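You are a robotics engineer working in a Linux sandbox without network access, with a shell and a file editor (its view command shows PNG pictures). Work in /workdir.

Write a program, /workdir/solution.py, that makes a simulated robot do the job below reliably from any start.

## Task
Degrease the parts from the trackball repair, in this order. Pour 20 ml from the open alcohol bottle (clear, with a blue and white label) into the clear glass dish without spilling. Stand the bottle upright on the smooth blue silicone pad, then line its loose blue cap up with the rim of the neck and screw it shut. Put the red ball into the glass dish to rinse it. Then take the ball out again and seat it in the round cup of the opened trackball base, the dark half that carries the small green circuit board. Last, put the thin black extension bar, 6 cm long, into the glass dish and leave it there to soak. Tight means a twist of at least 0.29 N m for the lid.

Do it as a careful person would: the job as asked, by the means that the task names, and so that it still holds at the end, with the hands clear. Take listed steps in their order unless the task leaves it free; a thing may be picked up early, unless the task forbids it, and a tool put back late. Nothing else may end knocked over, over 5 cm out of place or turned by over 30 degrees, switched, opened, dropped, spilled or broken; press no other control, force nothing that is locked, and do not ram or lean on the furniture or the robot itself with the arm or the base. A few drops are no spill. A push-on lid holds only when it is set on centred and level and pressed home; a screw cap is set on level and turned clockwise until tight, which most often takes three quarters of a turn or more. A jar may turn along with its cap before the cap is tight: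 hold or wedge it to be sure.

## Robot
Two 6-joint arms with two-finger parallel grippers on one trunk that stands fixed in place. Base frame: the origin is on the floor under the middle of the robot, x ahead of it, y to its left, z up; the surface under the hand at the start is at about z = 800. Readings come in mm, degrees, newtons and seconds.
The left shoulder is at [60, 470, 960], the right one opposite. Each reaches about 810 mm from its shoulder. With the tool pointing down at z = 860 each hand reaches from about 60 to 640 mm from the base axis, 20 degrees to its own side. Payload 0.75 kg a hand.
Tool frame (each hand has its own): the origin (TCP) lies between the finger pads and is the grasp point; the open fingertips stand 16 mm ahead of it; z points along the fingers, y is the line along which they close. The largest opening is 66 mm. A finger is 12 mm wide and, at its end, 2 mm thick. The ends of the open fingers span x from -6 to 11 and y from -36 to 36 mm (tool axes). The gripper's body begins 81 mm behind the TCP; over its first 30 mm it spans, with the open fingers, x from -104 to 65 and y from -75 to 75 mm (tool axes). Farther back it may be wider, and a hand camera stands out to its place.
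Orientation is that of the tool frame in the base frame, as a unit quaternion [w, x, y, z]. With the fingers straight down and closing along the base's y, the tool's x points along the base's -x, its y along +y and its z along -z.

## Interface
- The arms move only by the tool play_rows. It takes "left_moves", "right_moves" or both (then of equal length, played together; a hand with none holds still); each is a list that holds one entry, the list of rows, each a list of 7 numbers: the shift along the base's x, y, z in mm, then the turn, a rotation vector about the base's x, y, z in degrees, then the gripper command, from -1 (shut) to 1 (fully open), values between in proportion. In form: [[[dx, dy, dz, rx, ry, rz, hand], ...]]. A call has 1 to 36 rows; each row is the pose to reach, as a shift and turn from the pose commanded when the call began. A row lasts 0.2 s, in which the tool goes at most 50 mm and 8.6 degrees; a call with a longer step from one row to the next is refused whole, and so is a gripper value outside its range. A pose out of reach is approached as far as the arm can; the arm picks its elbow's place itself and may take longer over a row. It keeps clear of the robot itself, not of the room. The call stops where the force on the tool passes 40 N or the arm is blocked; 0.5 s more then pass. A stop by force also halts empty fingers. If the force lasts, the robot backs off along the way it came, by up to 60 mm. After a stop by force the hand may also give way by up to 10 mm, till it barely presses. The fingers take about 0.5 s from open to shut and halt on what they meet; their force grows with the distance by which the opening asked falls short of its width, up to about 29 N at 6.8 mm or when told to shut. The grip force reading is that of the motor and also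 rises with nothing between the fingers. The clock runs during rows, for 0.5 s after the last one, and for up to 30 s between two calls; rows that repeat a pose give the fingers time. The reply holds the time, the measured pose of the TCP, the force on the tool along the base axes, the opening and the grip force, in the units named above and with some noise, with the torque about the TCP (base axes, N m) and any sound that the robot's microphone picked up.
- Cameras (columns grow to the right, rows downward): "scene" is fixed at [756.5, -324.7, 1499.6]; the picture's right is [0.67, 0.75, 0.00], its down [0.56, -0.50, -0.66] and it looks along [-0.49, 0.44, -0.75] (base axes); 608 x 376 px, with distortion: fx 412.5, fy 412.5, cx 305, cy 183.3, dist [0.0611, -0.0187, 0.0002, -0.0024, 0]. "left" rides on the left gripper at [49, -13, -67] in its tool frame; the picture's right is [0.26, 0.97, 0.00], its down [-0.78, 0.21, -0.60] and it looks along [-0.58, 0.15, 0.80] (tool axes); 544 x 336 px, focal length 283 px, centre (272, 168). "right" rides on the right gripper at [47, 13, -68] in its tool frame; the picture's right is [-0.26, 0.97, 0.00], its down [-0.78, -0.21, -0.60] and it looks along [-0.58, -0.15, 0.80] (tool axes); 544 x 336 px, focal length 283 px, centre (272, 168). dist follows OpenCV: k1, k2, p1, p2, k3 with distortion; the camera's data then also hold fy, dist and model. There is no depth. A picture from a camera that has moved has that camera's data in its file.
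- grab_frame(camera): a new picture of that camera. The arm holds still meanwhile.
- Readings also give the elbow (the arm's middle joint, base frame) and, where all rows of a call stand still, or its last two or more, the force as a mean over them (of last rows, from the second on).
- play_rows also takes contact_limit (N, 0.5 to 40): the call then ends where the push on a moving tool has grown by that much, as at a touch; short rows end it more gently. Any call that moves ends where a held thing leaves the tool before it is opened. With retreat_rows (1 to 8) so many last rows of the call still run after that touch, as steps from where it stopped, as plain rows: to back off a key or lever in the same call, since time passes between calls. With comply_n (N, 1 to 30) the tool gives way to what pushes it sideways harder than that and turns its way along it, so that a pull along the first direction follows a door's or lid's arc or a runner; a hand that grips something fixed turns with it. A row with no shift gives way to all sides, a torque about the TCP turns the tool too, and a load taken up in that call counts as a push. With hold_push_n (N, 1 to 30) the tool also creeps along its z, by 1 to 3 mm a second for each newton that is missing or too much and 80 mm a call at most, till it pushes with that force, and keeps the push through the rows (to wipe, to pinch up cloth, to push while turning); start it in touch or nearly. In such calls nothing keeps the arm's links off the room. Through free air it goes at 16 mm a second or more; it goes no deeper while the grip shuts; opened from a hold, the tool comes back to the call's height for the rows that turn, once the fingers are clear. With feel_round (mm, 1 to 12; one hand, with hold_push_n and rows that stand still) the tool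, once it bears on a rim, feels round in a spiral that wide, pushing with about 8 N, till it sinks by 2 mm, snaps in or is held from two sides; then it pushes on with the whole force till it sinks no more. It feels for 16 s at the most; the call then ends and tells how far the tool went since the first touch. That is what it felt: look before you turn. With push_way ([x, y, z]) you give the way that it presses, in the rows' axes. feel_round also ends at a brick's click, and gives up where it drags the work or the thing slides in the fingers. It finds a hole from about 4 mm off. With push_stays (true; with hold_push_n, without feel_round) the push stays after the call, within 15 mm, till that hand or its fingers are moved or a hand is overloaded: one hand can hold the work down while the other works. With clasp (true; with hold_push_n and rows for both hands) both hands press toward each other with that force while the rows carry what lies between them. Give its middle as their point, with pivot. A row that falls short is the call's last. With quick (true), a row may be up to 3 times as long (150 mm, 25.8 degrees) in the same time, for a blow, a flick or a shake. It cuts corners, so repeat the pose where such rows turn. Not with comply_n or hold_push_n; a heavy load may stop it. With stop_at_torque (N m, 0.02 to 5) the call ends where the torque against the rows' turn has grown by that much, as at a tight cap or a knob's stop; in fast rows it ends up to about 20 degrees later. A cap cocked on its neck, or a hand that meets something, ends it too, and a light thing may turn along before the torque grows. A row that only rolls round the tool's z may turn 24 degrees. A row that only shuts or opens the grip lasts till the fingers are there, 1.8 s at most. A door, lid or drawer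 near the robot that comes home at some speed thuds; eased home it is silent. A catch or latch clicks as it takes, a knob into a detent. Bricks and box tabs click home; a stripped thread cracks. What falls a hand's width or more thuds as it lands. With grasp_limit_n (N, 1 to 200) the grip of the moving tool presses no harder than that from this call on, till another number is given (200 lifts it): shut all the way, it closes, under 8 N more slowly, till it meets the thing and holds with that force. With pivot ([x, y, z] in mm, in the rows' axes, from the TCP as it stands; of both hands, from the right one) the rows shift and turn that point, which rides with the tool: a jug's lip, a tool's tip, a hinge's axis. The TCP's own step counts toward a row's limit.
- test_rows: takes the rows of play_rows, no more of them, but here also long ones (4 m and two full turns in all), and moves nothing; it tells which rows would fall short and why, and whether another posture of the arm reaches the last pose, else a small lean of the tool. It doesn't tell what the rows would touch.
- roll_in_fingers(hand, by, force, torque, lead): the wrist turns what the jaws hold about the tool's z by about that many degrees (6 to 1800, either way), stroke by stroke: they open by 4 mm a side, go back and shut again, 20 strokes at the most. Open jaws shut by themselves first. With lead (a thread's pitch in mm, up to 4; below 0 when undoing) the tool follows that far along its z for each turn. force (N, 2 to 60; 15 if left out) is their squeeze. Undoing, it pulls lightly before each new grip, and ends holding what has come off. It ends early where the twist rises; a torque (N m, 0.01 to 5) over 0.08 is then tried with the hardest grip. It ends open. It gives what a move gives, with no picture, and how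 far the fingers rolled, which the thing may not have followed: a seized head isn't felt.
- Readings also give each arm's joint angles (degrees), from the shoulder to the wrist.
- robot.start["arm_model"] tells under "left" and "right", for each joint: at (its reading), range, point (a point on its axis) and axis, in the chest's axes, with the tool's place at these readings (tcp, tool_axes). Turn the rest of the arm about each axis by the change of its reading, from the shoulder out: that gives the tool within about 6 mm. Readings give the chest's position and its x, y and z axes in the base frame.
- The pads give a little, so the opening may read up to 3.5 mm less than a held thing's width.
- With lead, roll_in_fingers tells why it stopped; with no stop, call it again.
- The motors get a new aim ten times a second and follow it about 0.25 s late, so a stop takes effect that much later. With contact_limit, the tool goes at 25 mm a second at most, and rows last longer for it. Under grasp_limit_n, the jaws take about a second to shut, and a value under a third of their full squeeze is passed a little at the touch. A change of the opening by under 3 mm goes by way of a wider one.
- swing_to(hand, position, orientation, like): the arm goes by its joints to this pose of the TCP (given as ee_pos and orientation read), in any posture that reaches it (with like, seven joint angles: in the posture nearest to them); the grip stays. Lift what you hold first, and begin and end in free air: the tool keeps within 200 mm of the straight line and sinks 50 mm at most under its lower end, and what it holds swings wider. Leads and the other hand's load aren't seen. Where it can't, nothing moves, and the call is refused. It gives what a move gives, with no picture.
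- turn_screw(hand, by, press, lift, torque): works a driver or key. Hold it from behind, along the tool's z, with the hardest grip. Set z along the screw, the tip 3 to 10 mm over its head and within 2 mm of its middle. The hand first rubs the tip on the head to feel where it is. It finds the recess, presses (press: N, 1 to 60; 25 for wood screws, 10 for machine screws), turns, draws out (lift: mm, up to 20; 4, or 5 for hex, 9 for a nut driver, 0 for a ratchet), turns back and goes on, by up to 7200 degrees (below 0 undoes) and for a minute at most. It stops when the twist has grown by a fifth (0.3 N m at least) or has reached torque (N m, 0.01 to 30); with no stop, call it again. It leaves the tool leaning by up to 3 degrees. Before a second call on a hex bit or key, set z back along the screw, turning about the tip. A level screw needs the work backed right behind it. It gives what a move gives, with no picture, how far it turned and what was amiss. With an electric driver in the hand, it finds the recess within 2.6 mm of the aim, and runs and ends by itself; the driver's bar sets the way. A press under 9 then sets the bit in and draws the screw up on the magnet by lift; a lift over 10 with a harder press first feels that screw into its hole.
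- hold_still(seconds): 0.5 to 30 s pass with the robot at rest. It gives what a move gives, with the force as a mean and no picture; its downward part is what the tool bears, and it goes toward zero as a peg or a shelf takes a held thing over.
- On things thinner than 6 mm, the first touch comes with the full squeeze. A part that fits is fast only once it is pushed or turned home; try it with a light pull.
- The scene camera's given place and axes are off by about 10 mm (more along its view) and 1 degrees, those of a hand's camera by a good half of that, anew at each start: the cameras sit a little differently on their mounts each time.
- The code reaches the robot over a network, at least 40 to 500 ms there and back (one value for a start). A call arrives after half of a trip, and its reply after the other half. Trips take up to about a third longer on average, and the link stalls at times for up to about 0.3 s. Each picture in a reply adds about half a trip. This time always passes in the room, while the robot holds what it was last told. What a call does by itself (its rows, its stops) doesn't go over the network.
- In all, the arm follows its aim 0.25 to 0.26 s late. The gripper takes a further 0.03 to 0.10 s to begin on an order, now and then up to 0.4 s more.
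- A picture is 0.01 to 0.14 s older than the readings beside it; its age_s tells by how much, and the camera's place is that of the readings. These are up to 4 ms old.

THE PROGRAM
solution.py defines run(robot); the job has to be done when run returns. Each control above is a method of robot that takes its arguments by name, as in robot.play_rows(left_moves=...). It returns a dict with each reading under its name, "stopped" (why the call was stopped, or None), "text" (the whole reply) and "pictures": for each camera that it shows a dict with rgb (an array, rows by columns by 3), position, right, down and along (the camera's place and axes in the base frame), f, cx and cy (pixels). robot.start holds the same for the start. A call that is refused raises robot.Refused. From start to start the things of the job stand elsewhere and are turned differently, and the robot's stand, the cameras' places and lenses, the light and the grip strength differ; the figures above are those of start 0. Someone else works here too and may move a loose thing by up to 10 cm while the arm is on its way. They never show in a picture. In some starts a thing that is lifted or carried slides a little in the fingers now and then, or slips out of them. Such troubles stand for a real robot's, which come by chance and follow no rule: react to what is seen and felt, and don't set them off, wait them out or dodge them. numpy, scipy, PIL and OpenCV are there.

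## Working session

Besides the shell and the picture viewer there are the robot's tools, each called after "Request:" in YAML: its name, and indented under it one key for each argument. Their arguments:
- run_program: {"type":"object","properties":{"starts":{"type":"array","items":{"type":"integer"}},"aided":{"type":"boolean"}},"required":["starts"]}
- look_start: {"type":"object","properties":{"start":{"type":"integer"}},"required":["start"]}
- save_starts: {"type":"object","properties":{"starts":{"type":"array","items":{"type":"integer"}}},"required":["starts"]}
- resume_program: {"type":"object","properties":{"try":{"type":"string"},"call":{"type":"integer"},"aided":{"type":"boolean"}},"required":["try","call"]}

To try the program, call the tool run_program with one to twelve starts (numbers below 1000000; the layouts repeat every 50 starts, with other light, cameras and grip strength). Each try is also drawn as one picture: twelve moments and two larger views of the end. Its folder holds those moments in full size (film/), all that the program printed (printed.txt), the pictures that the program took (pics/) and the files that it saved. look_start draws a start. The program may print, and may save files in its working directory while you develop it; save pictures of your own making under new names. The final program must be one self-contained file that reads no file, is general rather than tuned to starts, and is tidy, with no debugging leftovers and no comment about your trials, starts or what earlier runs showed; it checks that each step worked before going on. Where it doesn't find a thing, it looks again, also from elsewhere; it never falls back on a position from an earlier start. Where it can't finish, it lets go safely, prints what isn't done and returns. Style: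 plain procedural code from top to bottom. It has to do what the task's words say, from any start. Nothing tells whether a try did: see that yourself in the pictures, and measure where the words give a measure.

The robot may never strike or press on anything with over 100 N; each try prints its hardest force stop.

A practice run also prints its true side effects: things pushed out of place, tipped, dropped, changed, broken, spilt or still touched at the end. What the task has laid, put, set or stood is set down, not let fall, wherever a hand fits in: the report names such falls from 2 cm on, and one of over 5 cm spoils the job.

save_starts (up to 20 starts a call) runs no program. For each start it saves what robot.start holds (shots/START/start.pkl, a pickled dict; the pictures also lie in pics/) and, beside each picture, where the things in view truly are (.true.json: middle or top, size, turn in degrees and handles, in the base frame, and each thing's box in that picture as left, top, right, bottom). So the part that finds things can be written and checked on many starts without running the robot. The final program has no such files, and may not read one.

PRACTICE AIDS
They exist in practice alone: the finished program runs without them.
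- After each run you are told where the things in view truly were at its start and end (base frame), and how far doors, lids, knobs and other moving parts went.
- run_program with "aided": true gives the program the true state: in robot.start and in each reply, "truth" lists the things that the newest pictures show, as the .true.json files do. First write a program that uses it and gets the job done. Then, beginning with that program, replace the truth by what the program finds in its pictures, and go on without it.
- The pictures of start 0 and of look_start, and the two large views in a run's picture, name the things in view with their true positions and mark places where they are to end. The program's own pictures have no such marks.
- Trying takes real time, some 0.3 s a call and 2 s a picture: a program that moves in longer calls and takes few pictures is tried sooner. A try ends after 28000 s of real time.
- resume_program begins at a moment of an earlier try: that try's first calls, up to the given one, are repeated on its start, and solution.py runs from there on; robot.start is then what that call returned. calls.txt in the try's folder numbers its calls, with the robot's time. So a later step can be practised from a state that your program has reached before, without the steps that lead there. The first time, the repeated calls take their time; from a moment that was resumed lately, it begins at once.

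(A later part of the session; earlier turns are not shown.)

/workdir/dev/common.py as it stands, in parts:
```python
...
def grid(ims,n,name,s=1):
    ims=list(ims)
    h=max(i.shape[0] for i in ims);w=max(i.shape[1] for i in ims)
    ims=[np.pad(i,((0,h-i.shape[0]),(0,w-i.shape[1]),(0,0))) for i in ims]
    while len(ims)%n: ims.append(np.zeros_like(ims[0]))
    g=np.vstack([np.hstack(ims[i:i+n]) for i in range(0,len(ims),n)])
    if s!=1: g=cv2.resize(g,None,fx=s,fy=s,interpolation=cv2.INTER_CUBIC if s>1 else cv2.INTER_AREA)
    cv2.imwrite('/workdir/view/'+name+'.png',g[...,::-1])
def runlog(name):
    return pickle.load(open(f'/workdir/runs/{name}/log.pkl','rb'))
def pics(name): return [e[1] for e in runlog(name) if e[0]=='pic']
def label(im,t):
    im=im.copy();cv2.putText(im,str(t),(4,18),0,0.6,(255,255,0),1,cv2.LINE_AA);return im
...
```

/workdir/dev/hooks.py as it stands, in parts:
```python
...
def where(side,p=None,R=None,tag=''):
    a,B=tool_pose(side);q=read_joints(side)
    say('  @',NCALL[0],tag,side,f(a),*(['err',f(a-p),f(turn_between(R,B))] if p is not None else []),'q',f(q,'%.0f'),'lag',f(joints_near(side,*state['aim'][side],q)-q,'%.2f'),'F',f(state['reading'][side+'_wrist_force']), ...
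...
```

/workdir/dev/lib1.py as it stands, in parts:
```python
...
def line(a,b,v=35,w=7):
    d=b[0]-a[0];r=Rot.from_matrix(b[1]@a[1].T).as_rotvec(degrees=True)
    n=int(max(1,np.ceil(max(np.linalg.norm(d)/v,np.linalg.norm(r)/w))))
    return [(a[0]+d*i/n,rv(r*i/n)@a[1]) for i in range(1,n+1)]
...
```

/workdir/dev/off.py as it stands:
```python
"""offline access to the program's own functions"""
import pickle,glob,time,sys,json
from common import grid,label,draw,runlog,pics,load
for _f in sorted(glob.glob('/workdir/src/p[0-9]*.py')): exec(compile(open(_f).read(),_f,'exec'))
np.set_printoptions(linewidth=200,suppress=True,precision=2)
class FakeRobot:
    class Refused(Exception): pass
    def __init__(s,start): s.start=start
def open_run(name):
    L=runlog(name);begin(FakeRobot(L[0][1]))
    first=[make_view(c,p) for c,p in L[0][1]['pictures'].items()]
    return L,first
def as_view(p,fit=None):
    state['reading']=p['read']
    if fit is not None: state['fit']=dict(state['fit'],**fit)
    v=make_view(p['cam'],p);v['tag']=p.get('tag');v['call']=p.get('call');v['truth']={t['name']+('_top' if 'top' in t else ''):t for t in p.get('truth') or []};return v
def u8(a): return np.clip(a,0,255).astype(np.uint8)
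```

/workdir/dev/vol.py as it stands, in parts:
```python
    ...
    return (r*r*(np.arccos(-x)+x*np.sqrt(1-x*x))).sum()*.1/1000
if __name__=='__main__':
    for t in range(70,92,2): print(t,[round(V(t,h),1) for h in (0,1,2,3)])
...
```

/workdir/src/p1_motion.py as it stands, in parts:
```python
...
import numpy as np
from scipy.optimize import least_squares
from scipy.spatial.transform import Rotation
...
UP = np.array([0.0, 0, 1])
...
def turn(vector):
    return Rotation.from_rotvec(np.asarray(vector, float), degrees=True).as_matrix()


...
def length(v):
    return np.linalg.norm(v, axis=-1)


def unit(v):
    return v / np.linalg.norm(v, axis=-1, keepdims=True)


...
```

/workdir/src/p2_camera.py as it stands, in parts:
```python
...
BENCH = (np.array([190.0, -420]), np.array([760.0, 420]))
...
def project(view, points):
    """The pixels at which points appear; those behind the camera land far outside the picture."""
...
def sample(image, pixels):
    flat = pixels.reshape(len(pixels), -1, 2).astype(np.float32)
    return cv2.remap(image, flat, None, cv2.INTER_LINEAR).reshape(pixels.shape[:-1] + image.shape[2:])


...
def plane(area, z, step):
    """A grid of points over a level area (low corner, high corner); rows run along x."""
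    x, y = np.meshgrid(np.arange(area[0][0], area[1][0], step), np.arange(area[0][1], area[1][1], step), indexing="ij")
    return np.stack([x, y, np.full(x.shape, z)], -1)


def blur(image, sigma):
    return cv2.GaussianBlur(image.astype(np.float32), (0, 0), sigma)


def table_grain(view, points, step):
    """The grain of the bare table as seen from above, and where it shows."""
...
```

```bash
cd /workdir; d=$(ls -d runs/*start0 | tail -1); echo $d; cat $d/out.txt | sed -e 's/lag \[[^]]*\]//' -e "s/'name': //" -e 's/ M \[.*//' | cut -c1-170
```

```text
runs/013_start0
  @ 2 survey left [256.6 252.2 1089.0] err [-3.4 2.2 9.0] [-1.2 0.1 0.3] q [-45 -7 93 -4 103 -16]  F [9.3 -11.5 5.4]
  @ 4 survey left [299.2 99.9 988.2] err [-0.8 -0.1 3.2] [-0.3 0.1 -0.6] q [-67 5 103 28 56 -65]  F [1.2 -2.0 6.1]
  @ 6 survey left [399.6 50.7 984.8] err [-0.4 0.7 -0.2] [0.8 -0.5 0.2] q [-51 41 41 1 98 -111]  F [-18.9 21.5 -9.8]
  @ 8 survey left [472.3 29.0 983.4] err [2.3 -1.0 -1.6] [-0.9 0.8 -0.1] q [-47 45 35 -1 84 -2]  F [-13.7 13.6 -4.3]
  @ 10 survey left [451.0 9.8 996.9] err [1.0 -0.2 -3.1] [1.8 1.4 -0.2] q [-50 56 13 -0 99 111]  F [-4.0 4.6 1.2]
  @ 12 survey left [431.6 169.0 997.6] err [1.6 -1.0 -2.4] [1.5 1.4 -0.1] q [-39 26 65 0 91 121]  F [17.8 -14.6 4.5]
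  @ 14 survey left [299.0 133.8 1046.3] err [-1.0 3.8 6.3] [-0.3 0.8 -0.0] q [-57 16 71 5 101 34]  F [11.2 -16.5 5.0]
  @ 16 survey left [338.4 224.5 988.7] err [-1.6 4.5 8.7] [-0.8 0.2 0.1] q [-24 -4 116 -39 61 88]  F [12.7 -6.2 1.6]
  @ 19 survey right [257.4 -248.9 1087.1] err [-2.6 1.1 7.1] [0.8 0.1 -0.4] q [46 -6 92 4 103 17]  F [-7.6 -9.2 -8.2]
  @ 21 survey right [298.2 -100.9 987.9] err [-1.8 -0.9 2.9] [0.0 -0.2 1.0] q [67 5 103 -29 56 65]  F [1.6 1.9 5.9]
  @ 23 survey right [397.8 -48.2 983.7] err [-2.2 1.8 -1.3] [-0.9 -0.3 0.4] q [52 42 40 -1 98 111]  F [-15.8 -19.8 -6.4]
  @ 25 survey right [466.9 -27.1 978.4] err [-3.1 2.9 -6.6] [0.4 1.2 0.2] q [47 45 37 1 84 2]  F [-19.1 -19.9 -6.5]
  @ 27 survey right [451.3 -9.4 993.0] err [1.3 0.6 -7.0] [-1.7 1.5 -0.1] q [50 54 17 0 96 -110]  F [-6.7 -10.5 -1.4]
  @ 29 survey right [428.3 -170.9 995.2] err [-1.7 -0.9 -4.8] [-1.6 1.9 0.3] q [39 26 66 -0 91 -121]  F [17.3 16.7 4.3]
  @ 31 survey right [300.3 -132.0 1041.1] err [0.3 -2.0 1.1] [-0.1 0.9 0.3] q [57 17 71 -5 101 -34]  F [10.6 16.2 2.8]
  @ 33 survey right [336.0 -220.5 983.5] err [-4.0 -0.5 3.5] [0.3 0.8 -0.2] q [25 -3 116 39 61 -87]  F [13.5 6.0 0.7]
{'left': np.int64(8), 'right': np.int64(9)}
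{'left': array([ 0.78479937, -0.22236776,  0.96542143, -1.86512555, -1.42579508,
       -2.45904699,  0.6499498 ,  1.18272819,  3.64594686, -5.36150184,
       -2.97859513, -8.40777993, -0.14687109, -0.25634416, -0.13445129]), 'right': array([-0.86972804, -0.34711167,  0.1492409 ,  3.25399835, -1.59545994,
        1.64933296, -0.31036267, -1.43462285,  0.06001481,  2.53677802,
        7.47991694,  2.78566267, -0.06802265, -0.60642041,  0.07404817]), 'scene': array([ 7.46059063e-18,  1.16489495e-17,  7.59639338e-18, -6.59086947e-18,
       -1.20514020e-17,  8.24123211e-18,  6.10217968e-18,  3.74844303e-18,
        1.18321457e-18, -3.05628375e+00,  2.26705057e+00,  3.90060621e+00,
        6.93978813e-01, -2.68503431e-01,  4.41933192e-01])}
  T 36 75.9 {'alcohol bottle', 'centre': [317.0, 31.0, 854.0], 'yaw': 1.0, 'tilt': 0, 'foot_top_z': [800.0, 908.0]}
  T 36 75.9 {'glass dish', 'centre': [400.0, -87.0, 811.0], 'yaw': -70.0, 'tilt': 0, 'foot_top_z': [800.0, 822.0]}
  @ 39  left [315.7 82.7 868.9] err [-0.5 5.4 -4.6] [0.9 1.3 0.1] q [-50 20 106 -26 39 61]  F [10.0 -12.6 -3.3]
  @ 41  left [313.1 86.0 859.6] err [-3.0 4.4 -1.9] [0.9 0.9 -0.3] q [-46 19 116 -62 31 99]  F [6.2 -5.8 1.7]
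  @ 43  left [316.4 72.8 890.2] err [0.0 4.4 4.3] [0.1 0.6 -0.4] q [-56 24 90 -5 60 40]  F [-8.6 14.1 -0.7]
  @ 47  right [342.1 -103.1 831.5] err [-0.1 -2.3 -2.1] [-0.3 -0.0 0.4] q [61 24 108 -37 37 71]  F [7.2 13.7 -5.9]
  @ 49  right [353.3 -98.1 856.0] err [-4.2 -1.0 2.5] [0.7 -0.1 0.5] q [54 29 89 -6 60 38]  F [-10.2 -13.2 0.2]
FINAL 83
  @ 53  right [317.9 30.4 857.0] err [0.9 -0.6 -1.0] [0.2 1.3 -0.4] q [52 34 100 88 35 -119]  F [-6.6 -11.1 5.1]
  @ 57   settled right [316.1 30.2 855.0] err [-0.9 -0.8 -3.0] [-0.6 -0.1 0.7] q [53 34 100 86 34 -119]  F [-2.4 -2.8 -5.4]
  @ 59  right [315.9 31.2 856.4] err [-1.1 0.2 -1.6] [-0.6 -0.2 0.7] q [53 34 100 86 34 -118]  F [-1.2 -1.7 0.4]
  T 60 132.3 {'alcohol bottle', 'centre': [313.0, 31.0, 855.0], 'yaw': 0.0, 'tilt': 0, 'foot_top_z': [801.0, 909.0]}
  @ 61  right [313.7 30.6 884.5] err [-3.3 -0.4 -8.5] [-0.8 1.1 0.6] q [53 30 100 79 35 -109]  F [0.2 2.3 -10.5]
  T 62 134.6 {'alcohol bottle', 'centre': [311.0, 30.0, 883.0], 'yaw': 0.0, 'tilt': 1, 'foot_top_z': [829.0, 938.0]}
True
[True, True, True, True, True, True, True, True]
  !! 65 play_rows stopped in row 15 (right hand): the arm was blocked (hand on the other arm); the commanded pose is now the measured one {'stopped in row 15 (right hand)
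  @ 65  right [322.0 -35.6 893.2] err [-32.4 79.2 18.8] [26.8 -23.0 41.5] q [58 22 97 5 39 -24]  F [2.1 3.7 0.1]
  T 67 143.3 {'alcohol bottle', 'centre': [321.0, -28.0, 889.0], 'yaw': -11.0, 'tilt': 50, 'foot_top_z': [837.0, 942.0]}
  !! 68 play_rows  {'right hand out of reach, approached as far as the arm can': 'row 15 (row 15: the arm would meet the other arm; short by 4.0 mm and 2.0 degrees)'}
  @ 68 70 right [324.3 -51.6 890.5] err [-28.7 64.1 20.0] [24.4 -20.5 34.8] q [57 23 93 1 50 -15]  F [-12.2 -17.4 -1.5]
  T 70 150.3 {'alcohol bottle', 'centre': [324.0, -44.0, 885.0], 'yaw': -18.0, 'tilt': 59, 'foot_top_z': [838.0, 932.0]}
  !! 71 play_rows  {'right hand out of reach, approached as far as the arm can': 'row 2 (row 2: the arm would meet the other arm; short by 4.0 mm and 2.0 degrees)'}
  @ 71 73 right [325.1 -51.2 890.1] err [-27.3 64.9 22.1] [26.7 -22.4 34.6] q [57 23 93 1 50 -15]  F [-10.1 -13.8 -0.9]
  T 73 154.3 {'alcohol bottle', 'centre': [325.0, -44.0, 885.0], 'yaw': -18.0, 'tilt': 59, 'foot_top_z': [838.0, 932.0]}
  !! 74 play_rows  {'right hand out of reach, approached as far as the arm can': 'row 2 (row 2: the arm would meet the other arm; short by 4.0 mm and 2.0 degrees)'}
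  @ 74 75 right [325.6 -51.1 890.1] err [-26.4 65.3 23.9] [28.2 -23.8 34.3] q [57 23 93 1 50 -15]  F [-9.1 -12.4 -0.1]
  T 76 158.2 {'alcohol bottle', 'centre': [325.0, -44.0, 885.0], 'yaw': -18.0, 'tilt': 59, 'foot_top_z': [838.0, 932.0]}
  !! 77 play_rows  {'right hand out of reach, approached as far as the arm can': 'row 2 (row 2: the arm would meet the other arm; short by 4.0 mm and 2.0 degrees)'}
  @ 77 76 right [325.8 -51.1 890.1] err [-26.0 65.4 24.8] [29.0 -24.4 34.3] q [57 23 93 1 50 -15]  F [-7.3 -10.6 -0.3]
  T 79 162.2 {'alcohol bottle', 'centre': [326.0, -44.0, 885.0], 'yaw': -18.0, 'tilt': 59, 'foot_top_z': [838.0, 932.0]}
  !! 80 play_rows  {'right hand out of reach, approached as far as the arm can': 'row 3 (row 3: the arm would meet the other arm; short by 4.0 mm and 3.0 degrees)'}
  @ 80 77 right [326.0 -51.1 890.0] err [-25.6 65.5 25.6] [29.7 -25.1 34.1] q [57 23 93 1 50 -15]  F [-6.7 -9.1 -0.2]
  T 82 166.4 {'alcohol bottle', 'centre': [326.0, -44.0, 885.0], 'yaw': -18.0, 'tilt': 59, 'foot_top_z': [837.0, 932.0]}
  !! 83 play_rows  {'right hand out of reach, approached as far as the arm can': 'row 2 (row 2: the arm would meet the other arm; short by 4.0 mm and 2.0 degrees)'}
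  @ 83 78 right [326.2 -51.0 889.8] err [-25.3 65.7 26.3] [30.5 -25.8 34.0] q [57 24 93 1 50 -15]  F [-5.0 -8.7 0.9]
  T 85 170.4 {'alcohol bottle', 'centre': [326.0, -44.0, 885.0], 'yaw': -18.0, 'tilt': 59, 'foot_top_z': [837.0, 932.0]}
  !! 86 play_rows  {'right hand out of reach, approached as far as the arm can': 'row 2 (row 2: the arm would meet the other arm; short by 3.0 mm and 2.0 degrees)'}
  @ 86 79 right [326.2 -51.2 889.5] err [-25.0 65.6 26.9] [31.1 -26.5 33.9] q [57 24 93 1 50 -15]  F [-5.3 -7.2 -0.1]
  T 88 174.4 {'alcohol bottle', 'centre': [326.0, -44.0, 884.0], 'yaw': -18.0, 'tilt': 59, 'foot_top_z': [837.0, 932.0]}
  !! 89 play_rows  {'right hand out of reach, approached as far as the arm can': 'row 3 (row 3: the arm would meet the other arm; short by 4.0 mm and 3.0 degrees)'}
  @ 89 80 right [326.4 -51.2 889.3] err [-24.8 65.7 27.6] [31.9 -27.1 33.8] q [57 24 93 1 50 -15]  F [-4.8 -7.7 0.9]
  T 91 178.5 {'alcohol bottle', 'centre': [326.0, -44.0, 884.0], 'yaw': -18.0, 'tilt': 59, 'foot_top_z': [837.0, 931.0]}
  !! 92 play_rows  {'right hand out of reach, approached as far as the arm can': 'row 2 (row 2: the arm would meet the other arm; short by 3.0 mm and 2.0 degrees)'}
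  @ 92 81 right [326.4 -51.2 889.1] err [-24.7 65.7 28.3] [32.7 -27.8 33.7] q [57 24 93 1 50 -15]  F [-5.2 -6.8 0.5]
  T 94 182.5 {'alcohol bottle', 'centre': [326.0, -44.0, 884.0], 'yaw': -18.0, 'tilt': 59, 'foot_top_z': [837.0, 931.0]}
  !! 95 play_rows  {'right hand out of reach, approached as far as the arm can': 'row 2 (row 2: the arm would meet the other arm; short by 3.0 mm and 2.0 degrees)'}
  @ 95 82 right [326.5 -50.9 889.0] err [-24.5 66.1 29.2] [33.4 -28.5 33.7] q [57 24 92 1 50 -15]  F [-5.2 -7.3 0.5]
  T 97 186.5 {'alcohol bottle', 'centre': [326.0, -44.0, 884.0], 'yaw': -18.0, 'tilt': 59, 'foot_top_z': [837.0, 931.0]}
  !! 98 play_rows  {'right hand out of reach, approached as far as the arm can': 'row 2 (row 2: the arm would meet the other arm; short by 3.0 mm and 2.0 degrees)'}
  @ 98 83 right [326.5 -50.9 888.8] err [-24.3 66.2 29.9] [34.3 -29.0 33.5] q [57 24 92 1 50 -15]  F [-3.9 -7.1 0.9]
  T 100 190.5 {'alcohol bottle', 'centre': [326.0, -44.0, 884.0], 'yaw': -18.0, 'tilt': 59, 'foot_top_z': [836.0, 931.0]}
  T 111 226.7 {'alcohol bottle', 'centre': [326.0, -44.0, 883.0], 'yaw': -19.0, 'tilt': 59, 'foot_top_z': [835.0, 930.0]}
  !! 112 play_rows  {'right hand out of reach, approached as far as the arm can': 'row 1 (row 1: the arm would meet the other arm; short by 6.0 mm and 3.0 degrees)'}
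  @ 112  right [326.5 -51.0 888.1] err [-29.8 62.7 10.1] [16.5 -13.6 34.8] q [57 24 92 1 50 -14]  F [-3.0 -4.8 0.0]
[True, True, True, True, True, True, True, True]
  @ 116  right [411.9 133.1 872.6] err [1.9 3.1 1.6] [0.7 1.1 -1.1] q [52 55 55 55 38 -76]  F [-3.8 -4.8 5.1]
  @ 120   settled right [410.3 129.8 866.2] err [0.3 -0.2 -4.8] [-0.2 1.0 -0.6] q [52 55 55 55 39 -77]  F [4.6 6.1 -7.9]
  @ 121  right [410.5 130.2 857.8] err [0.5 0.2 -1.2] [0.1 1.4 -1.1] q [52 56 56 56 38 -78]  F [0.6 -0.2 3.9]
  T 121 248.1 {'alcohol bottle', 'centre': [407.0, 139.0, 860.0], 'yaw': 3.0, 'tilt': 20, 'foot_top_z': [801.0, 918.0]}
  T 122 249.5 {'alcohol bottle', 'centre': [409.0, 119.0, 857.0], 'yaw': 3.0, 'tilt': 0, 'foot_top_z': [803.0, 911.0]}
  @ 123  right [409.6 64.8 888.0] err [-0.1 -0.2 2.0] [0.5 1.7 -0.9] q [48 43 76 66 39 -92]  F [13.3 16.2 -6.5]
  T 125 256.9 {'alcohol bottle', 'centre': [409.0, 119.0, 857.0], 'yaw': 3.0, 'tilt': 0, 'foot_top_z': [803.0, 911.0]}
  @ 128  left [408.1 162.9 890.0] err [1.6 -2.3 13.5] [-3.2 2.0 -0.2] q [-32 20 102 -33 49 80]  F [13.8 -8.8 -2.5]
  @ 130  left [403.0 166.3 872.5] err [-3.4 -3.2 7.9] [-2.5 2.9 -0.7] q [-27 21 110 -58 46 107]  F [2.7 -2.0 5.4]
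  @ 132  left [407.4 150.5 899.0] err [0.4 -5.9 10.1] [-2.6 2.5 -0.4] q [-39 24 88 -10 63 56]  F [-12.9 10.5 -2.9]
  @ 136  right [339.6 -100.7 834.4] err [-2.6 0.0 0.8] [0.1 -0.2 -1.4] q [62 24 107 -38 38 73]  F [7.2 14.0 -5.6]
  @ 138  right [359.4 -95.3 857.0] err [1.9 1.9 3.4] [-0.3 -1.1 -0.8] q [54 30 87 -7 61 41]  F [-11.7 -12.1 -0.6]
```

```bash
cd /workdir/dev; grep -c '!!' ../runs/013_start1/out.txt; grep -A1 -E "FINAL|@ [0-9]+ (79|81|83|85) " ../runs/013_start1/out.txt | cut -c1-150; cat > t.py <<'E'
from off import *
L=runlog('013_start0')
for i in (63,65,68,69,99): r=L[i][2];print(i,r['left_ee_pos'],r['left_wrist_force'],r['left_wrist_torque'])
ims=[]
for s in (0,1,9):
    for p in pics('013_start%d'%s):
        if p['tag'] in('before','later') and not (s==0 and p['tag']=='later') or s==1 and p['tag'] in('dry','wet'): ims.append(label(p['rgb'][::-1,::-1][:,130:414],'%d %s'%(s,p['tag'])))
grid(ims,6,'a')
E
python3 t.py
```

```text
0
FINAL 79
  @ 47  right [374.0 -23.8 857.2] err [-4.0 -3.8 -0.8] [0.1 1.4 -0.6] q [42 30 105 94 35 -119] lag [0.50 0.36 -1.11 0.17 -1.50 0.15] F [-9.7 -12.4 5.3
--
  @ 80 79 right [345.1 -150.8 863.2] err [-1.2 0.3 0.5] [0.1 0.1 -0.1] q [44 37 76 8 93 14] lag [0.03 1.07 -1.72 -0.50 0.62 -0.13] F [-15.0 -13.1 -1.4
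  T 82 152.8 {'name': 'alcohol bottle', 'centre': [337.0, -154.0, 862.0], 'yaw': 161.0, 'tilt': 77, 'foot_top_z': [823.0, 900.0]}
63 [294.6, -1.4, 950.8] [2.5, -3.1, 25.9] [-0.24, 0.69, -0.18]
65 [296.7, -3.9, 933.7] [3.1, -4.3, 4.0] [0.24, 0.1, 0.09]
68 [302.9, -0.9, 933.8] [5.4, 0.8, 0.9] [-0.58, 0.23, -0.17]
69 [303.0, -0.6, 933.6] [4.8, 1.5, 1.6] [-0.51, 0.23, -0.16]
99 [303.2, 1.1, 932.3] [3.5, 5.2, -0.4] [-0.34, 0.17, -0.17]
```

View /workdir/view/a.png

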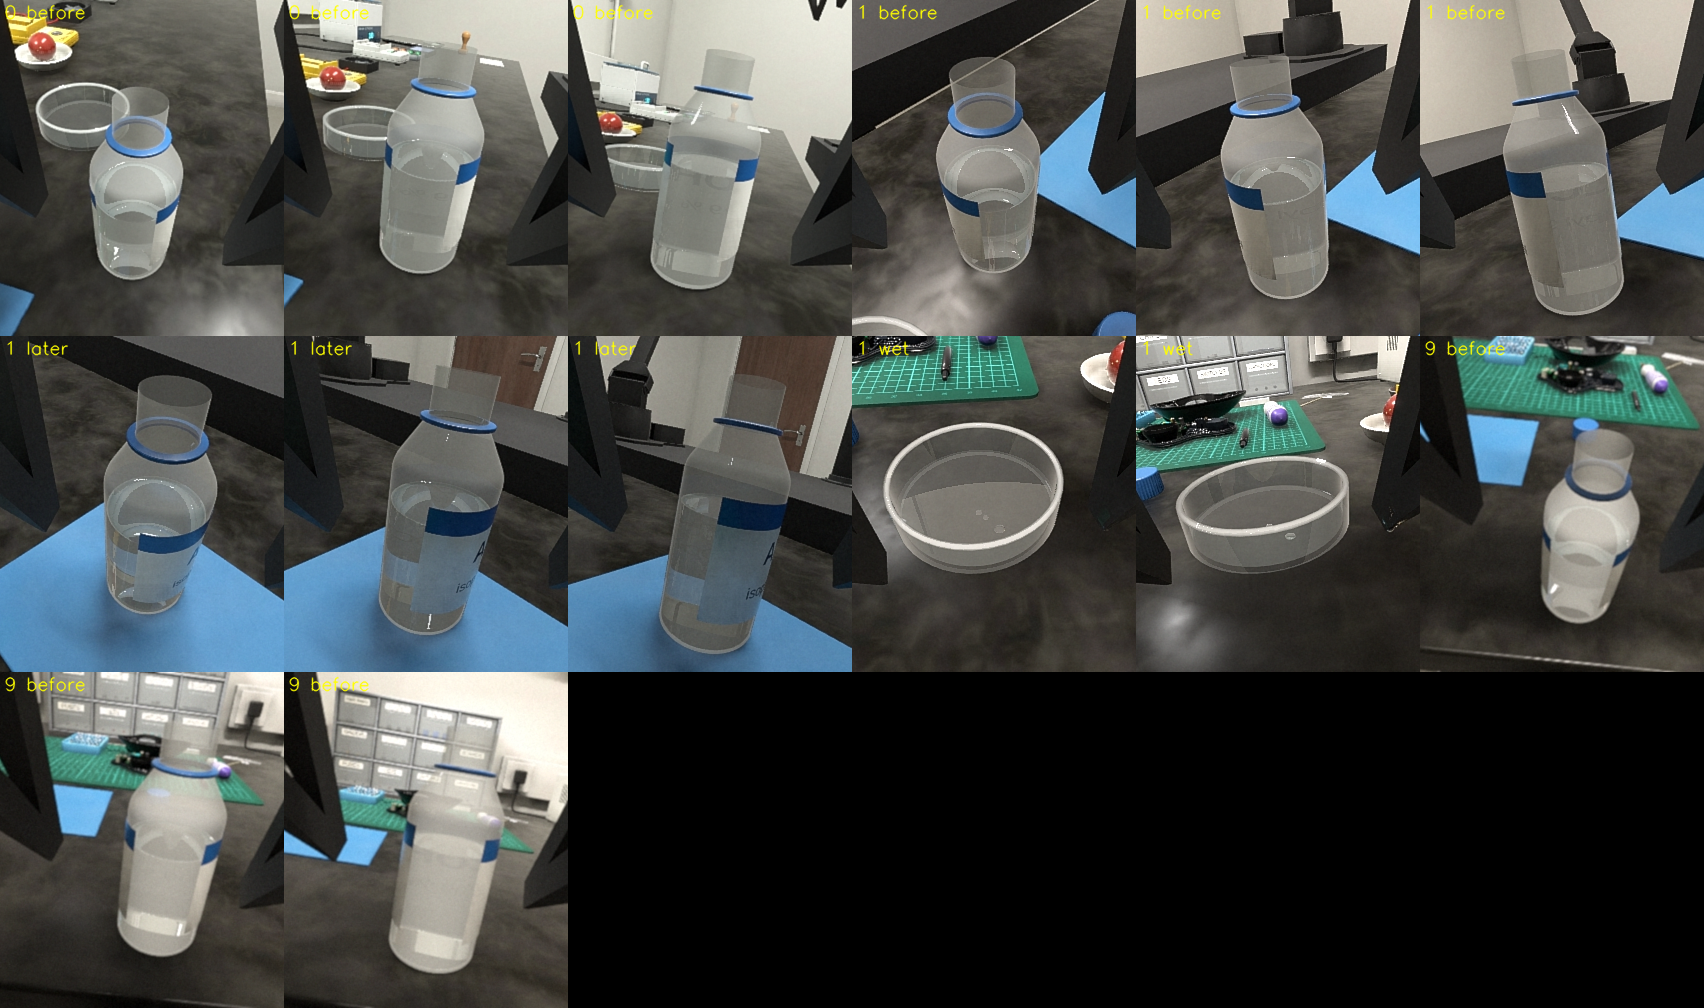

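```bash
cd /workdir; sed -i 's/^from scipy.optimize import least_squares/from scipy.ndimage import gaussian_filter1d\nfrom scipy.optimize import least_squares/' src/p1_motion.py; cat > src/p3_things.py <<'E'


# ---------------------------------------------------------------- the things

BLUE, RED, LIGHT = np.array([-0.5, -0.5, 1]), np.array([1, -0.5, -0.5]), np.ones(3) / 3
BOTTLE_HEIGHT, BOTTLE_RADIUS = 108.0, 22.0


def circle(radius, z, angles=np.arange(0, 360, 10.0)):
    angles = np.radians(angles)
    return np.stack([radius * np.cos(angles), radius * np.sin(angles), np.full(len(angles), z)], -1)


def outline(points, eye, count=40):
    """The outline of a convex solid as seen from eye, running anticlockwise."""
    ahead = unit(points.mean(0) - eye)
    right = unit(np.cross(ahead, [0.01, 0.02, 1]))
    seen = (points - eye) @ np.array([right, np.cross(right, ahead), ahead]).T
    hull = cv2.convexHull((1000 * seen[:, :2] / seen[:, 2:]).astype(np.float32), returnPoints=False)[:, 0]
    loop = points[np.r_[hull, hull[0]]]
    run = np.r_[0, np.cumsum(length(np.cross(np.diff(loop, axis=0), ahead)))]
    return np.stack([np.interp(np.linspace(0, run[-1], count, endpoint=False), run, part) for part in loop.T], -1)


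def bottle_edges(eye):
    front = np.degrees(np.arctan2(eye[1], eye[0]))
    flank = np.degrees(np.arccos(min(BOTTLE_RADIUS / length(eye[:2]), 0.9)))
    arc = front + np.linspace(-0.85, 0.85, 14) * flank
    left, right = circle(BOTTLE_RADIUS, 0, [front - flank, front + flank])
    rise = np.linspace(5, 68, 24)[:, None] * UP
    ring = outline(np.vstack([circle(14, 91.3), circle(14, 92.7)]), eye, 30)
    return [(ring, BLUE), (circle(BOTTLE_RADIUS, 55, arc), BLUE), (circle(BOTTLE_RADIUS, 65, arc[::-1]), BLUE),
            (left + rise, None), (right + rise, None)]


def find_edge(view, points, colour, reach):
    """Search across a curve for a step with more of a colour on its left (None: any step).

    Returns the pixel normals, where the step lies along them, how clear it is (0 to 1), and what shows.
    """
    pixels = project(view, points)
    normals = unit(np.gradient(pixels, axis=0) + 1e-9)[:, ::-1] * [-1, 1]
    reach = np.clip(reach * view["focal"][0] / length(points.mean(0) - view["place"]), 1.5, 40)
    steps = np.arange(-reach - 3, reach + 3.1, 0.5)
    lines = pixels[:, None] + steps[:, None] * normals[:, None]
    rgb = sample(view["rgb"], lines)
    change = -6 * gaussian_filter1d(rgb, 1.8, axis=1, order=1)
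    change = length(change) / 1.7 if colour is None else change @ colour
    free = sample(view["free"], lines) > 0.99
    best = np.argmax(np.where(free & (abs(steps) <= reach), change * (1 - 0.5 * (steps / reach)**2), -1)[:, 1:-1], 1) + 1
    rows = np.arange(len(points))
    before, top, after = (change[rows, best + k] for k in (-1, 0, 1))
    offsets = steps[best] + np.clip(0.25 * (after - before) / np.maximum(2 * top - before - after, 1e-6), -0.3, 0.3)
    clear = np.clip((top / (rgb.mean((1, 2)) + 30) - 0.04) / 0.08, 0, 1) * (top >= np.maximum(before, after))
    return normals, (pixels * normals).sum(1) + offsets, clear * free[rows, best], free[:, len(steps) // 2]


def fit_pose(views, edges, pose, spread, reaches=(6, 3, 1.5, 1.5)):
    """Move a thing's pose, within a spread of shift and turn, until its edges lie on those in the views.

    Returns the pose, the share of the visible edges that were found, and how many views' worth were visible.
    """
    def moved(x):
        return pose[0] + x[:3] * spread[:3], turn(x[3:] * spread[3:]) @ pose[1]

    def misses(x):
        place, axes = moved(x)
        return np.concatenate([(project(view, place + points @ axes.T) * normals).sum(1) - target
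                               for view, points, normals, target, _, _ in found])

    x = np.zeros(6)
    for reach in reaches:
        place, axes = moved(x)
        found = [(view, points, *find_edge(view, place + points @ axes.T, colour, reach))
                 for view in views for points, colour in edges((view["place"] - place) @ axes)]
        clear, shown = (np.concatenate([entry[k] for entry in found]) for k in (4, 5))
        for tolerance in (reach, reach / 2):
            weight = clear / np.hypot(tolerance, misses(x))
            x = least_squares(lambda y: np.r_[misses(y) * weight, y], x, max_nfev=4).x
    return moved(x), (clear * shown)[abs(misses(x)) < 1.5].sum() / max(shown.sum(), 1), shown.mean() * len(views)
E
cat > dev/t.py <<'E'
from off import *
def show(v,edges,pose,k=3,half=(60,140)):
    im=cv2.resize(u8(v['rgb']),None,fx=k,fy=k,interpolation=cv2.INTER_CUBIC)
    for pts,c in edges((v['place']-pose[0])@pose[1]):
        for u in project(v,pose[0]+pts@pose[1].T): cv2.circle(im,tuple(np.int32((u+.5)*k*16)),20,(255,0,0),-1,cv2.LINE_AA,4)
    return im
def bill(v,pose,k=8,r=0):
    foot,R=pose;up=R[:,2];s=unit(np.cross(foot-v['place'],up));n=np.cross(s,up)
    hs=np.arange(114,-6,-1/k);ws=np.arange(-26,26,1/k) if not r else np.arange(-20,20,1/k)
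    X=foot+hs[:,None,None]*up+ws[None,:,None]*s+(np.sqrt(r*r-ws**2)[None,:,None]*n if r else 0)
    im=sample(v['rgb'],project(v,X))
    if r:
        g=im.mean(2);im=np.dstack([128+8*(blur(g,2)-blur(g,30))]*3)
    im=u8(im)
    for h in range(0,114,10):
        y=int((114-h)*k);cv2.putText(im,str(h),(0,y),0,.45,(255,255,0));cv2.line(im,(0,y),(40,y),(255,0,0));cv2.line(im,(im.shape[1]//2-4,y),(im.shape[1]//2+4,y),(255,0,0))
    return im
if __name__=='__main__':
  ims=[];B=[]
  for s,tag in ((0,'before'),(1,'before'),(1,'later'),(9,'before')):
    open_run('013_start%d'%s)
    V=[as_view(p,p['fit']) for p in pics('013_start%d'%s) if p['tag']==tag]
    t=V[0]['truth']['alcohol bottle']['centre']
    pose,sup,vis=fit_pose(V,bottle_edges,(np.array(t)-[0,0,54],np.eye(3)),np.array([10,10,10,5,5,.1]));print(t,pose[0],np.degrees(pose[1][:2,2]),sup,vis)
    for v in V:
        p1,sup,vis=fit_pose([v],bottle_edges,pose,np.array([10,10,10,5,5,.1]));print('   ',p1[0],np.degrees(p1[1][:2,2]),sup,vis)
    ims+=[show(v,bottle_edges,pose)[::-1,::-1][60:960,600:1050] for v in V[1:2]]
    B+=[bill(v,pose,r=21)[280:640] for v in V]
  grid(ims,4,'a');grid(B,6,'b')
E
cd dev; cp t.py sh.py; python3 t.py
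```

```text
[317.0, 31.0, 854.0] [318.89  36.1  799.56] [ 0.38 -2.32] 0.6535808391263468 3.0
    [318.86  35.5  799.9 ] [ 0.4  -1.75] 0.6792452830188679 1.0
    [318.73  36.71 799.65] [ 0.36 -2.58] 0.5951577011932803 1.0
    [318.92  37.   799.23] [ 0.15 -1.63] 0.5495217147300828 1.0
[378.0, -20.0, 854.0] [385.92 -19.99 798.79] [-1.9   1.72] 0.6450934233581082 3.0
    [384.96 -19.11 798.74] [-1.05  0.91] 0.7264150943396226 1.0
    [385.77 -19.88 799.38] [-1.37  1.22] 0.6420208011566236 1.0
    [386.22 -20.19 798.77] [-2.13  2.08] 0.6698113207547169 1.0
[405.0, 87.0, 857.0] [410.66  88.93 802.28] [-0.38 -0.26] 0.587306705441861 3.0
    [409.97  88.42 801.46] [-0.46 -0.11] 0.7557331097890212 1.0
    [412.    89.8  800.48] [-3.08 -2.27] 0.5283018867924528 1.0
    [411.65  89.42 802.55] [-1.24 -0.88] 0.6132075471698113 1.0
[264.0, 23.0, 854.0] [271.13  20.4  800.06] [-5.31 -0.3 ] 0.24697665654856116 3.0
    [268.07  21.66 801.09] [-6.71 -1.53] 0.3867924528301887 1.0
    [273.5   20.67 799.75] [-5.79 -0.89] 0.3015882894293751 1.0
    [259.81  19.46 800.32] [-2.25  0.05] 0.5203992399685787 1.0
```

View /workdir/view/a.png

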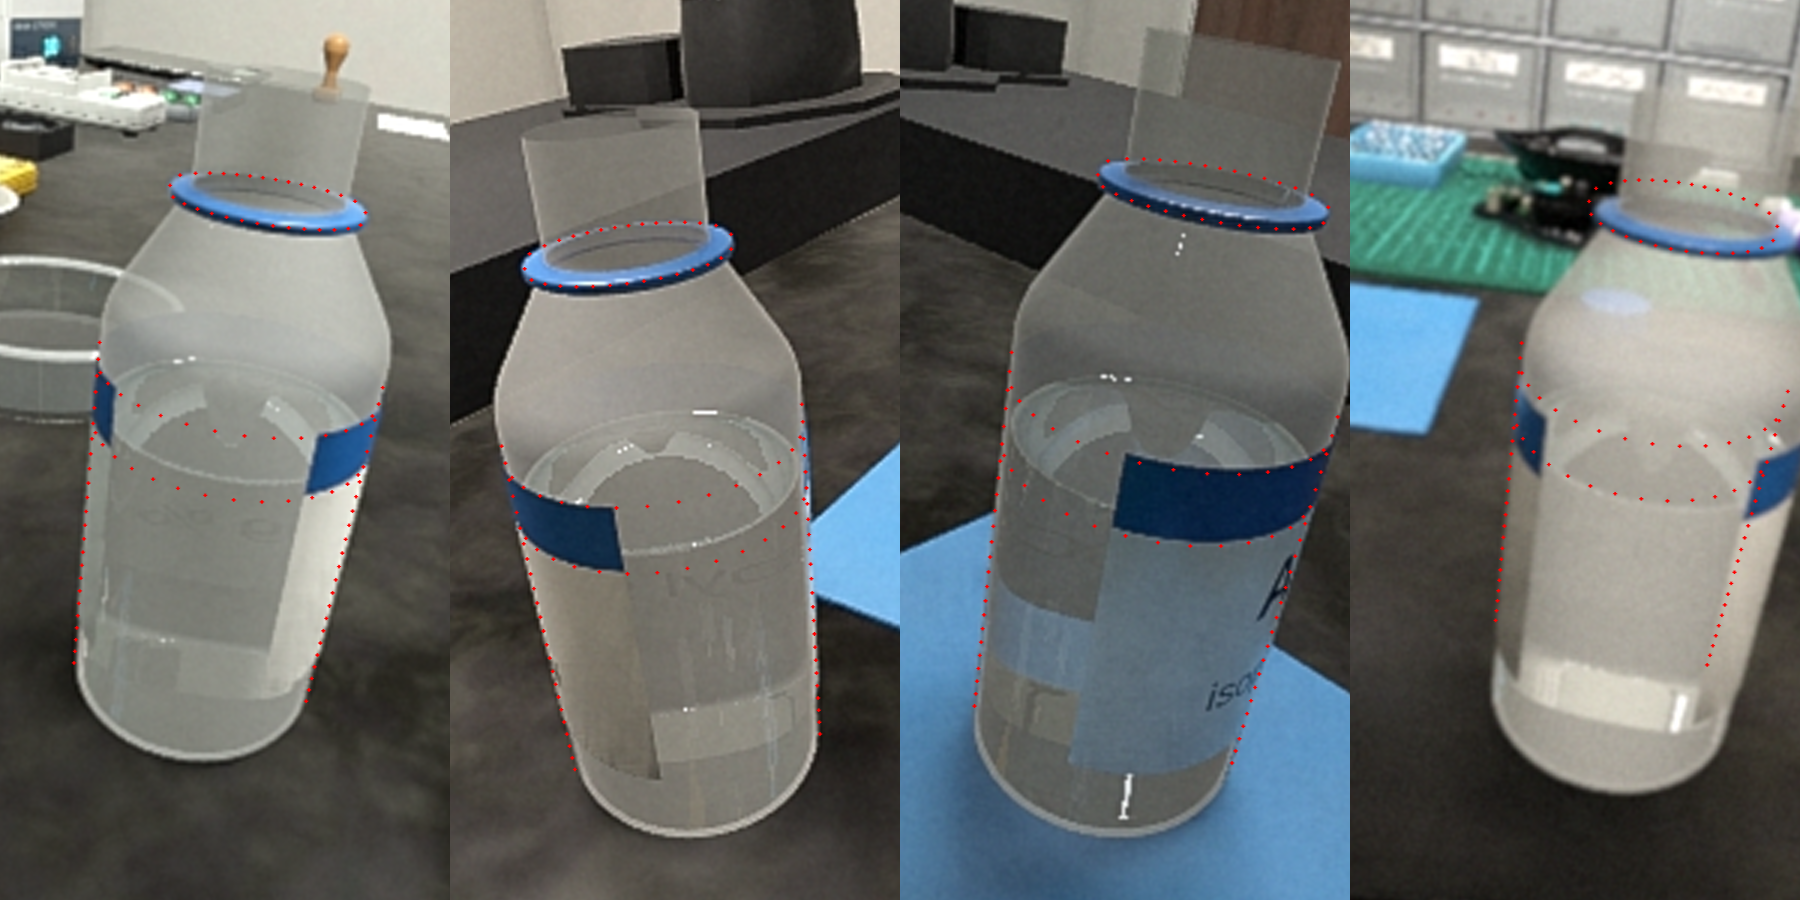

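View /workdir/view/b.png

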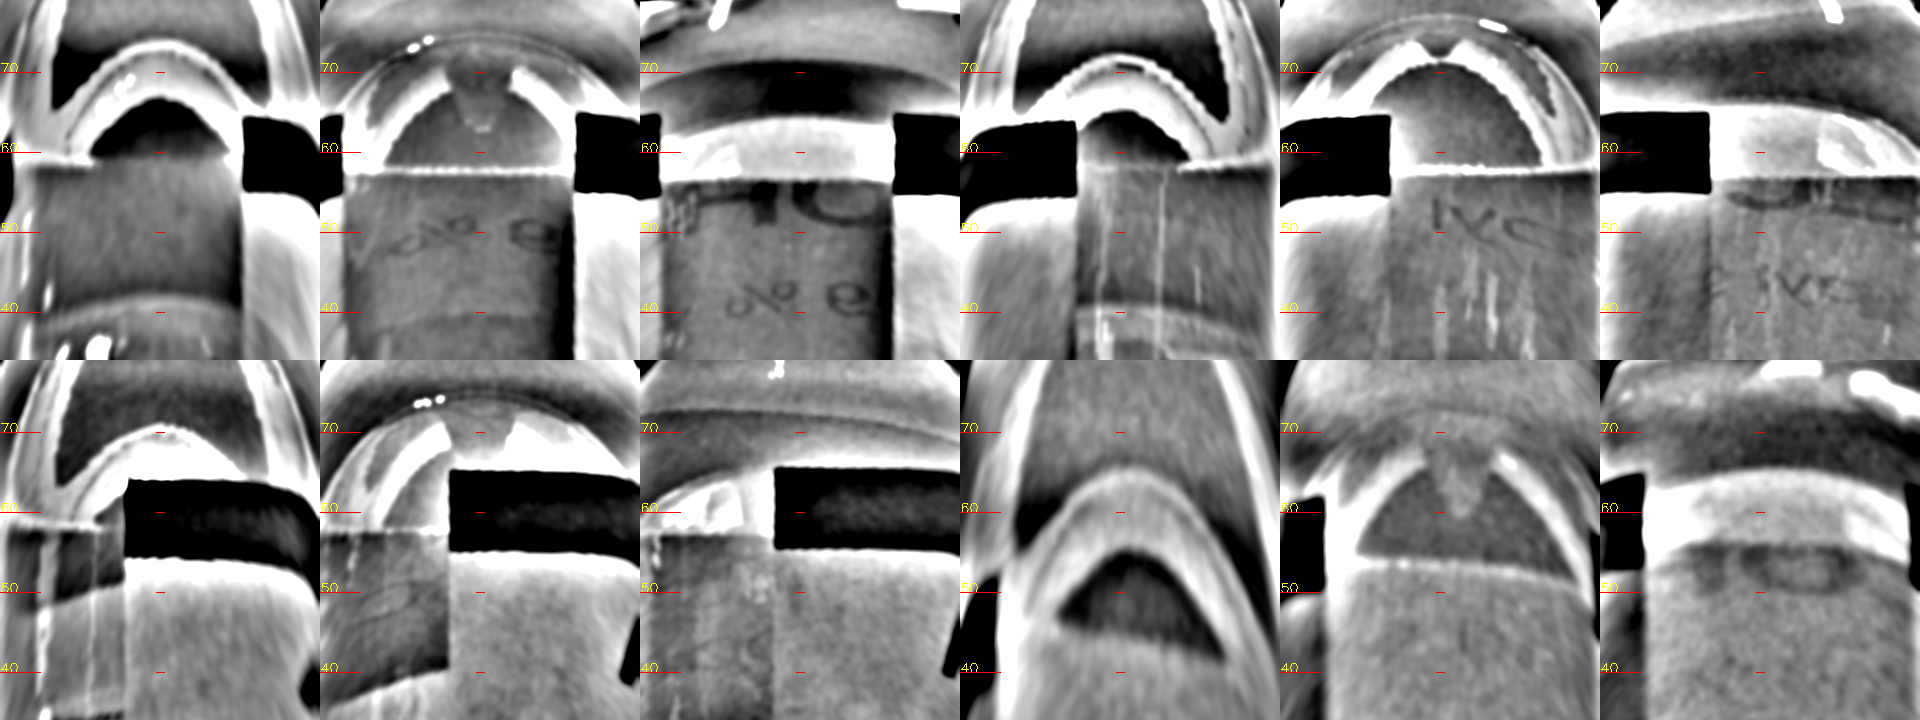

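```bash
cd /workdir/dev; grep -A9 "int64" ../runs/013_start9/out.txt | head -8; cat > t.py <<'E'
from sh import *
ims=[]
for s in (9,1):
    L,first=open_run('013_start%d'%s)
    P=pics('013_start%d'%s);fit=P[-1]['fit'];print(fit)
    V=[as_view(p,fit) for p in P if p['tag']=='survey']
    if s==9:
      for v in V:
        pts=plane(BENCH,800,1.5);g,b=table_grain(v,pts,1.5);im=u8(np.dstack([128+150*g]*3)*(b[...,None]>0)+(b[...,None]==0)*.6*sample(v['rgb'],project(v,pts)))
        ims.append(label(im[::-1,::-1],v['camera']))
grid(ims,5,'a',.66)
E
python3 t.py
```

```text
{'left': np.int64(8), 'right': np.int64(9)}
{'left': array([ 0.61956003,  0.91100364, -1.60610942, -1.57554936,  4.43260174,
        1.14379836,  1.80832313,  1.4160817 , -7.02947542,  4.72337236,
       -1.23044765, -8.27697008, -0.20814356,  0.21178787,  0.0715572 ]), 'right': array([ 5.05650077e-01,  3.08981524e-02,  3.03580198e-01, -1.41284813e+00,
        1.11981649e+00, -8.75392461e-01, -4.10600244e-01, -1.39074901e+00,
       -6.23464471e-01,  7.60124783e+00,  4.75353592e-01, -7.45169128e+00,
        7.91657951e-02, -2.78412970e-03, -4.83930072e-02]), 'scene': array([ 3.63981375e-20, -5.37517061e-20, -7.21760587e-20,  4.83708064e-20,
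        3.51836670e-20,  4.42504877e-20,  3.08804914e-20,  5.48695192e-20,
{'left': array([ 0.62,  0.91, -1.61, -1.58,  4.43,  1.14,  1.81,  1.42, -7.03,  4.72, -1.23, -8.28, -0.21,  0.21,  0.07]), 'right': array([ 0.51,  0.03,  0.3 , -1.41,  1.12, -0.88, -0.41, -1.39, -0.62,  7.6 ,  0.48, -7.45,  0.08, -0.  , -0.05]), 'scene': array([  0.  ,  -0.  ,  -0.  ,   0.  ,   0.  ,   0.  ,   0.  ,   0.  ,  -0.  , -12.58,  -0.23,   0.1 ,   0.16,  -0.98,   0.93])}
{'left': array([-0.14, -0.28,  0.12,  1.02, -1.12, -1.9 , -0.17,  0.11, -2.74, -3.34,  5.93,  6.55,  0.59,  0.14, -0.14]), 'right': array([ 0.65,  0.1 , -0.33, -1.36, -1.86,  0.09, -1.24,  0.68, -4.72, -4.  , -0.6 ,  5.18,  0.21,  0.44,  0.  ]), 'scene': array([ 0.  ,  0.  ,  0.  ,  0.  ,  0.  , -0.  , -0.  , -0.  ,  0.  , 12.69, -7.12,  2.89,  0.6 ,  0.1 ,  0.5 ])}
```

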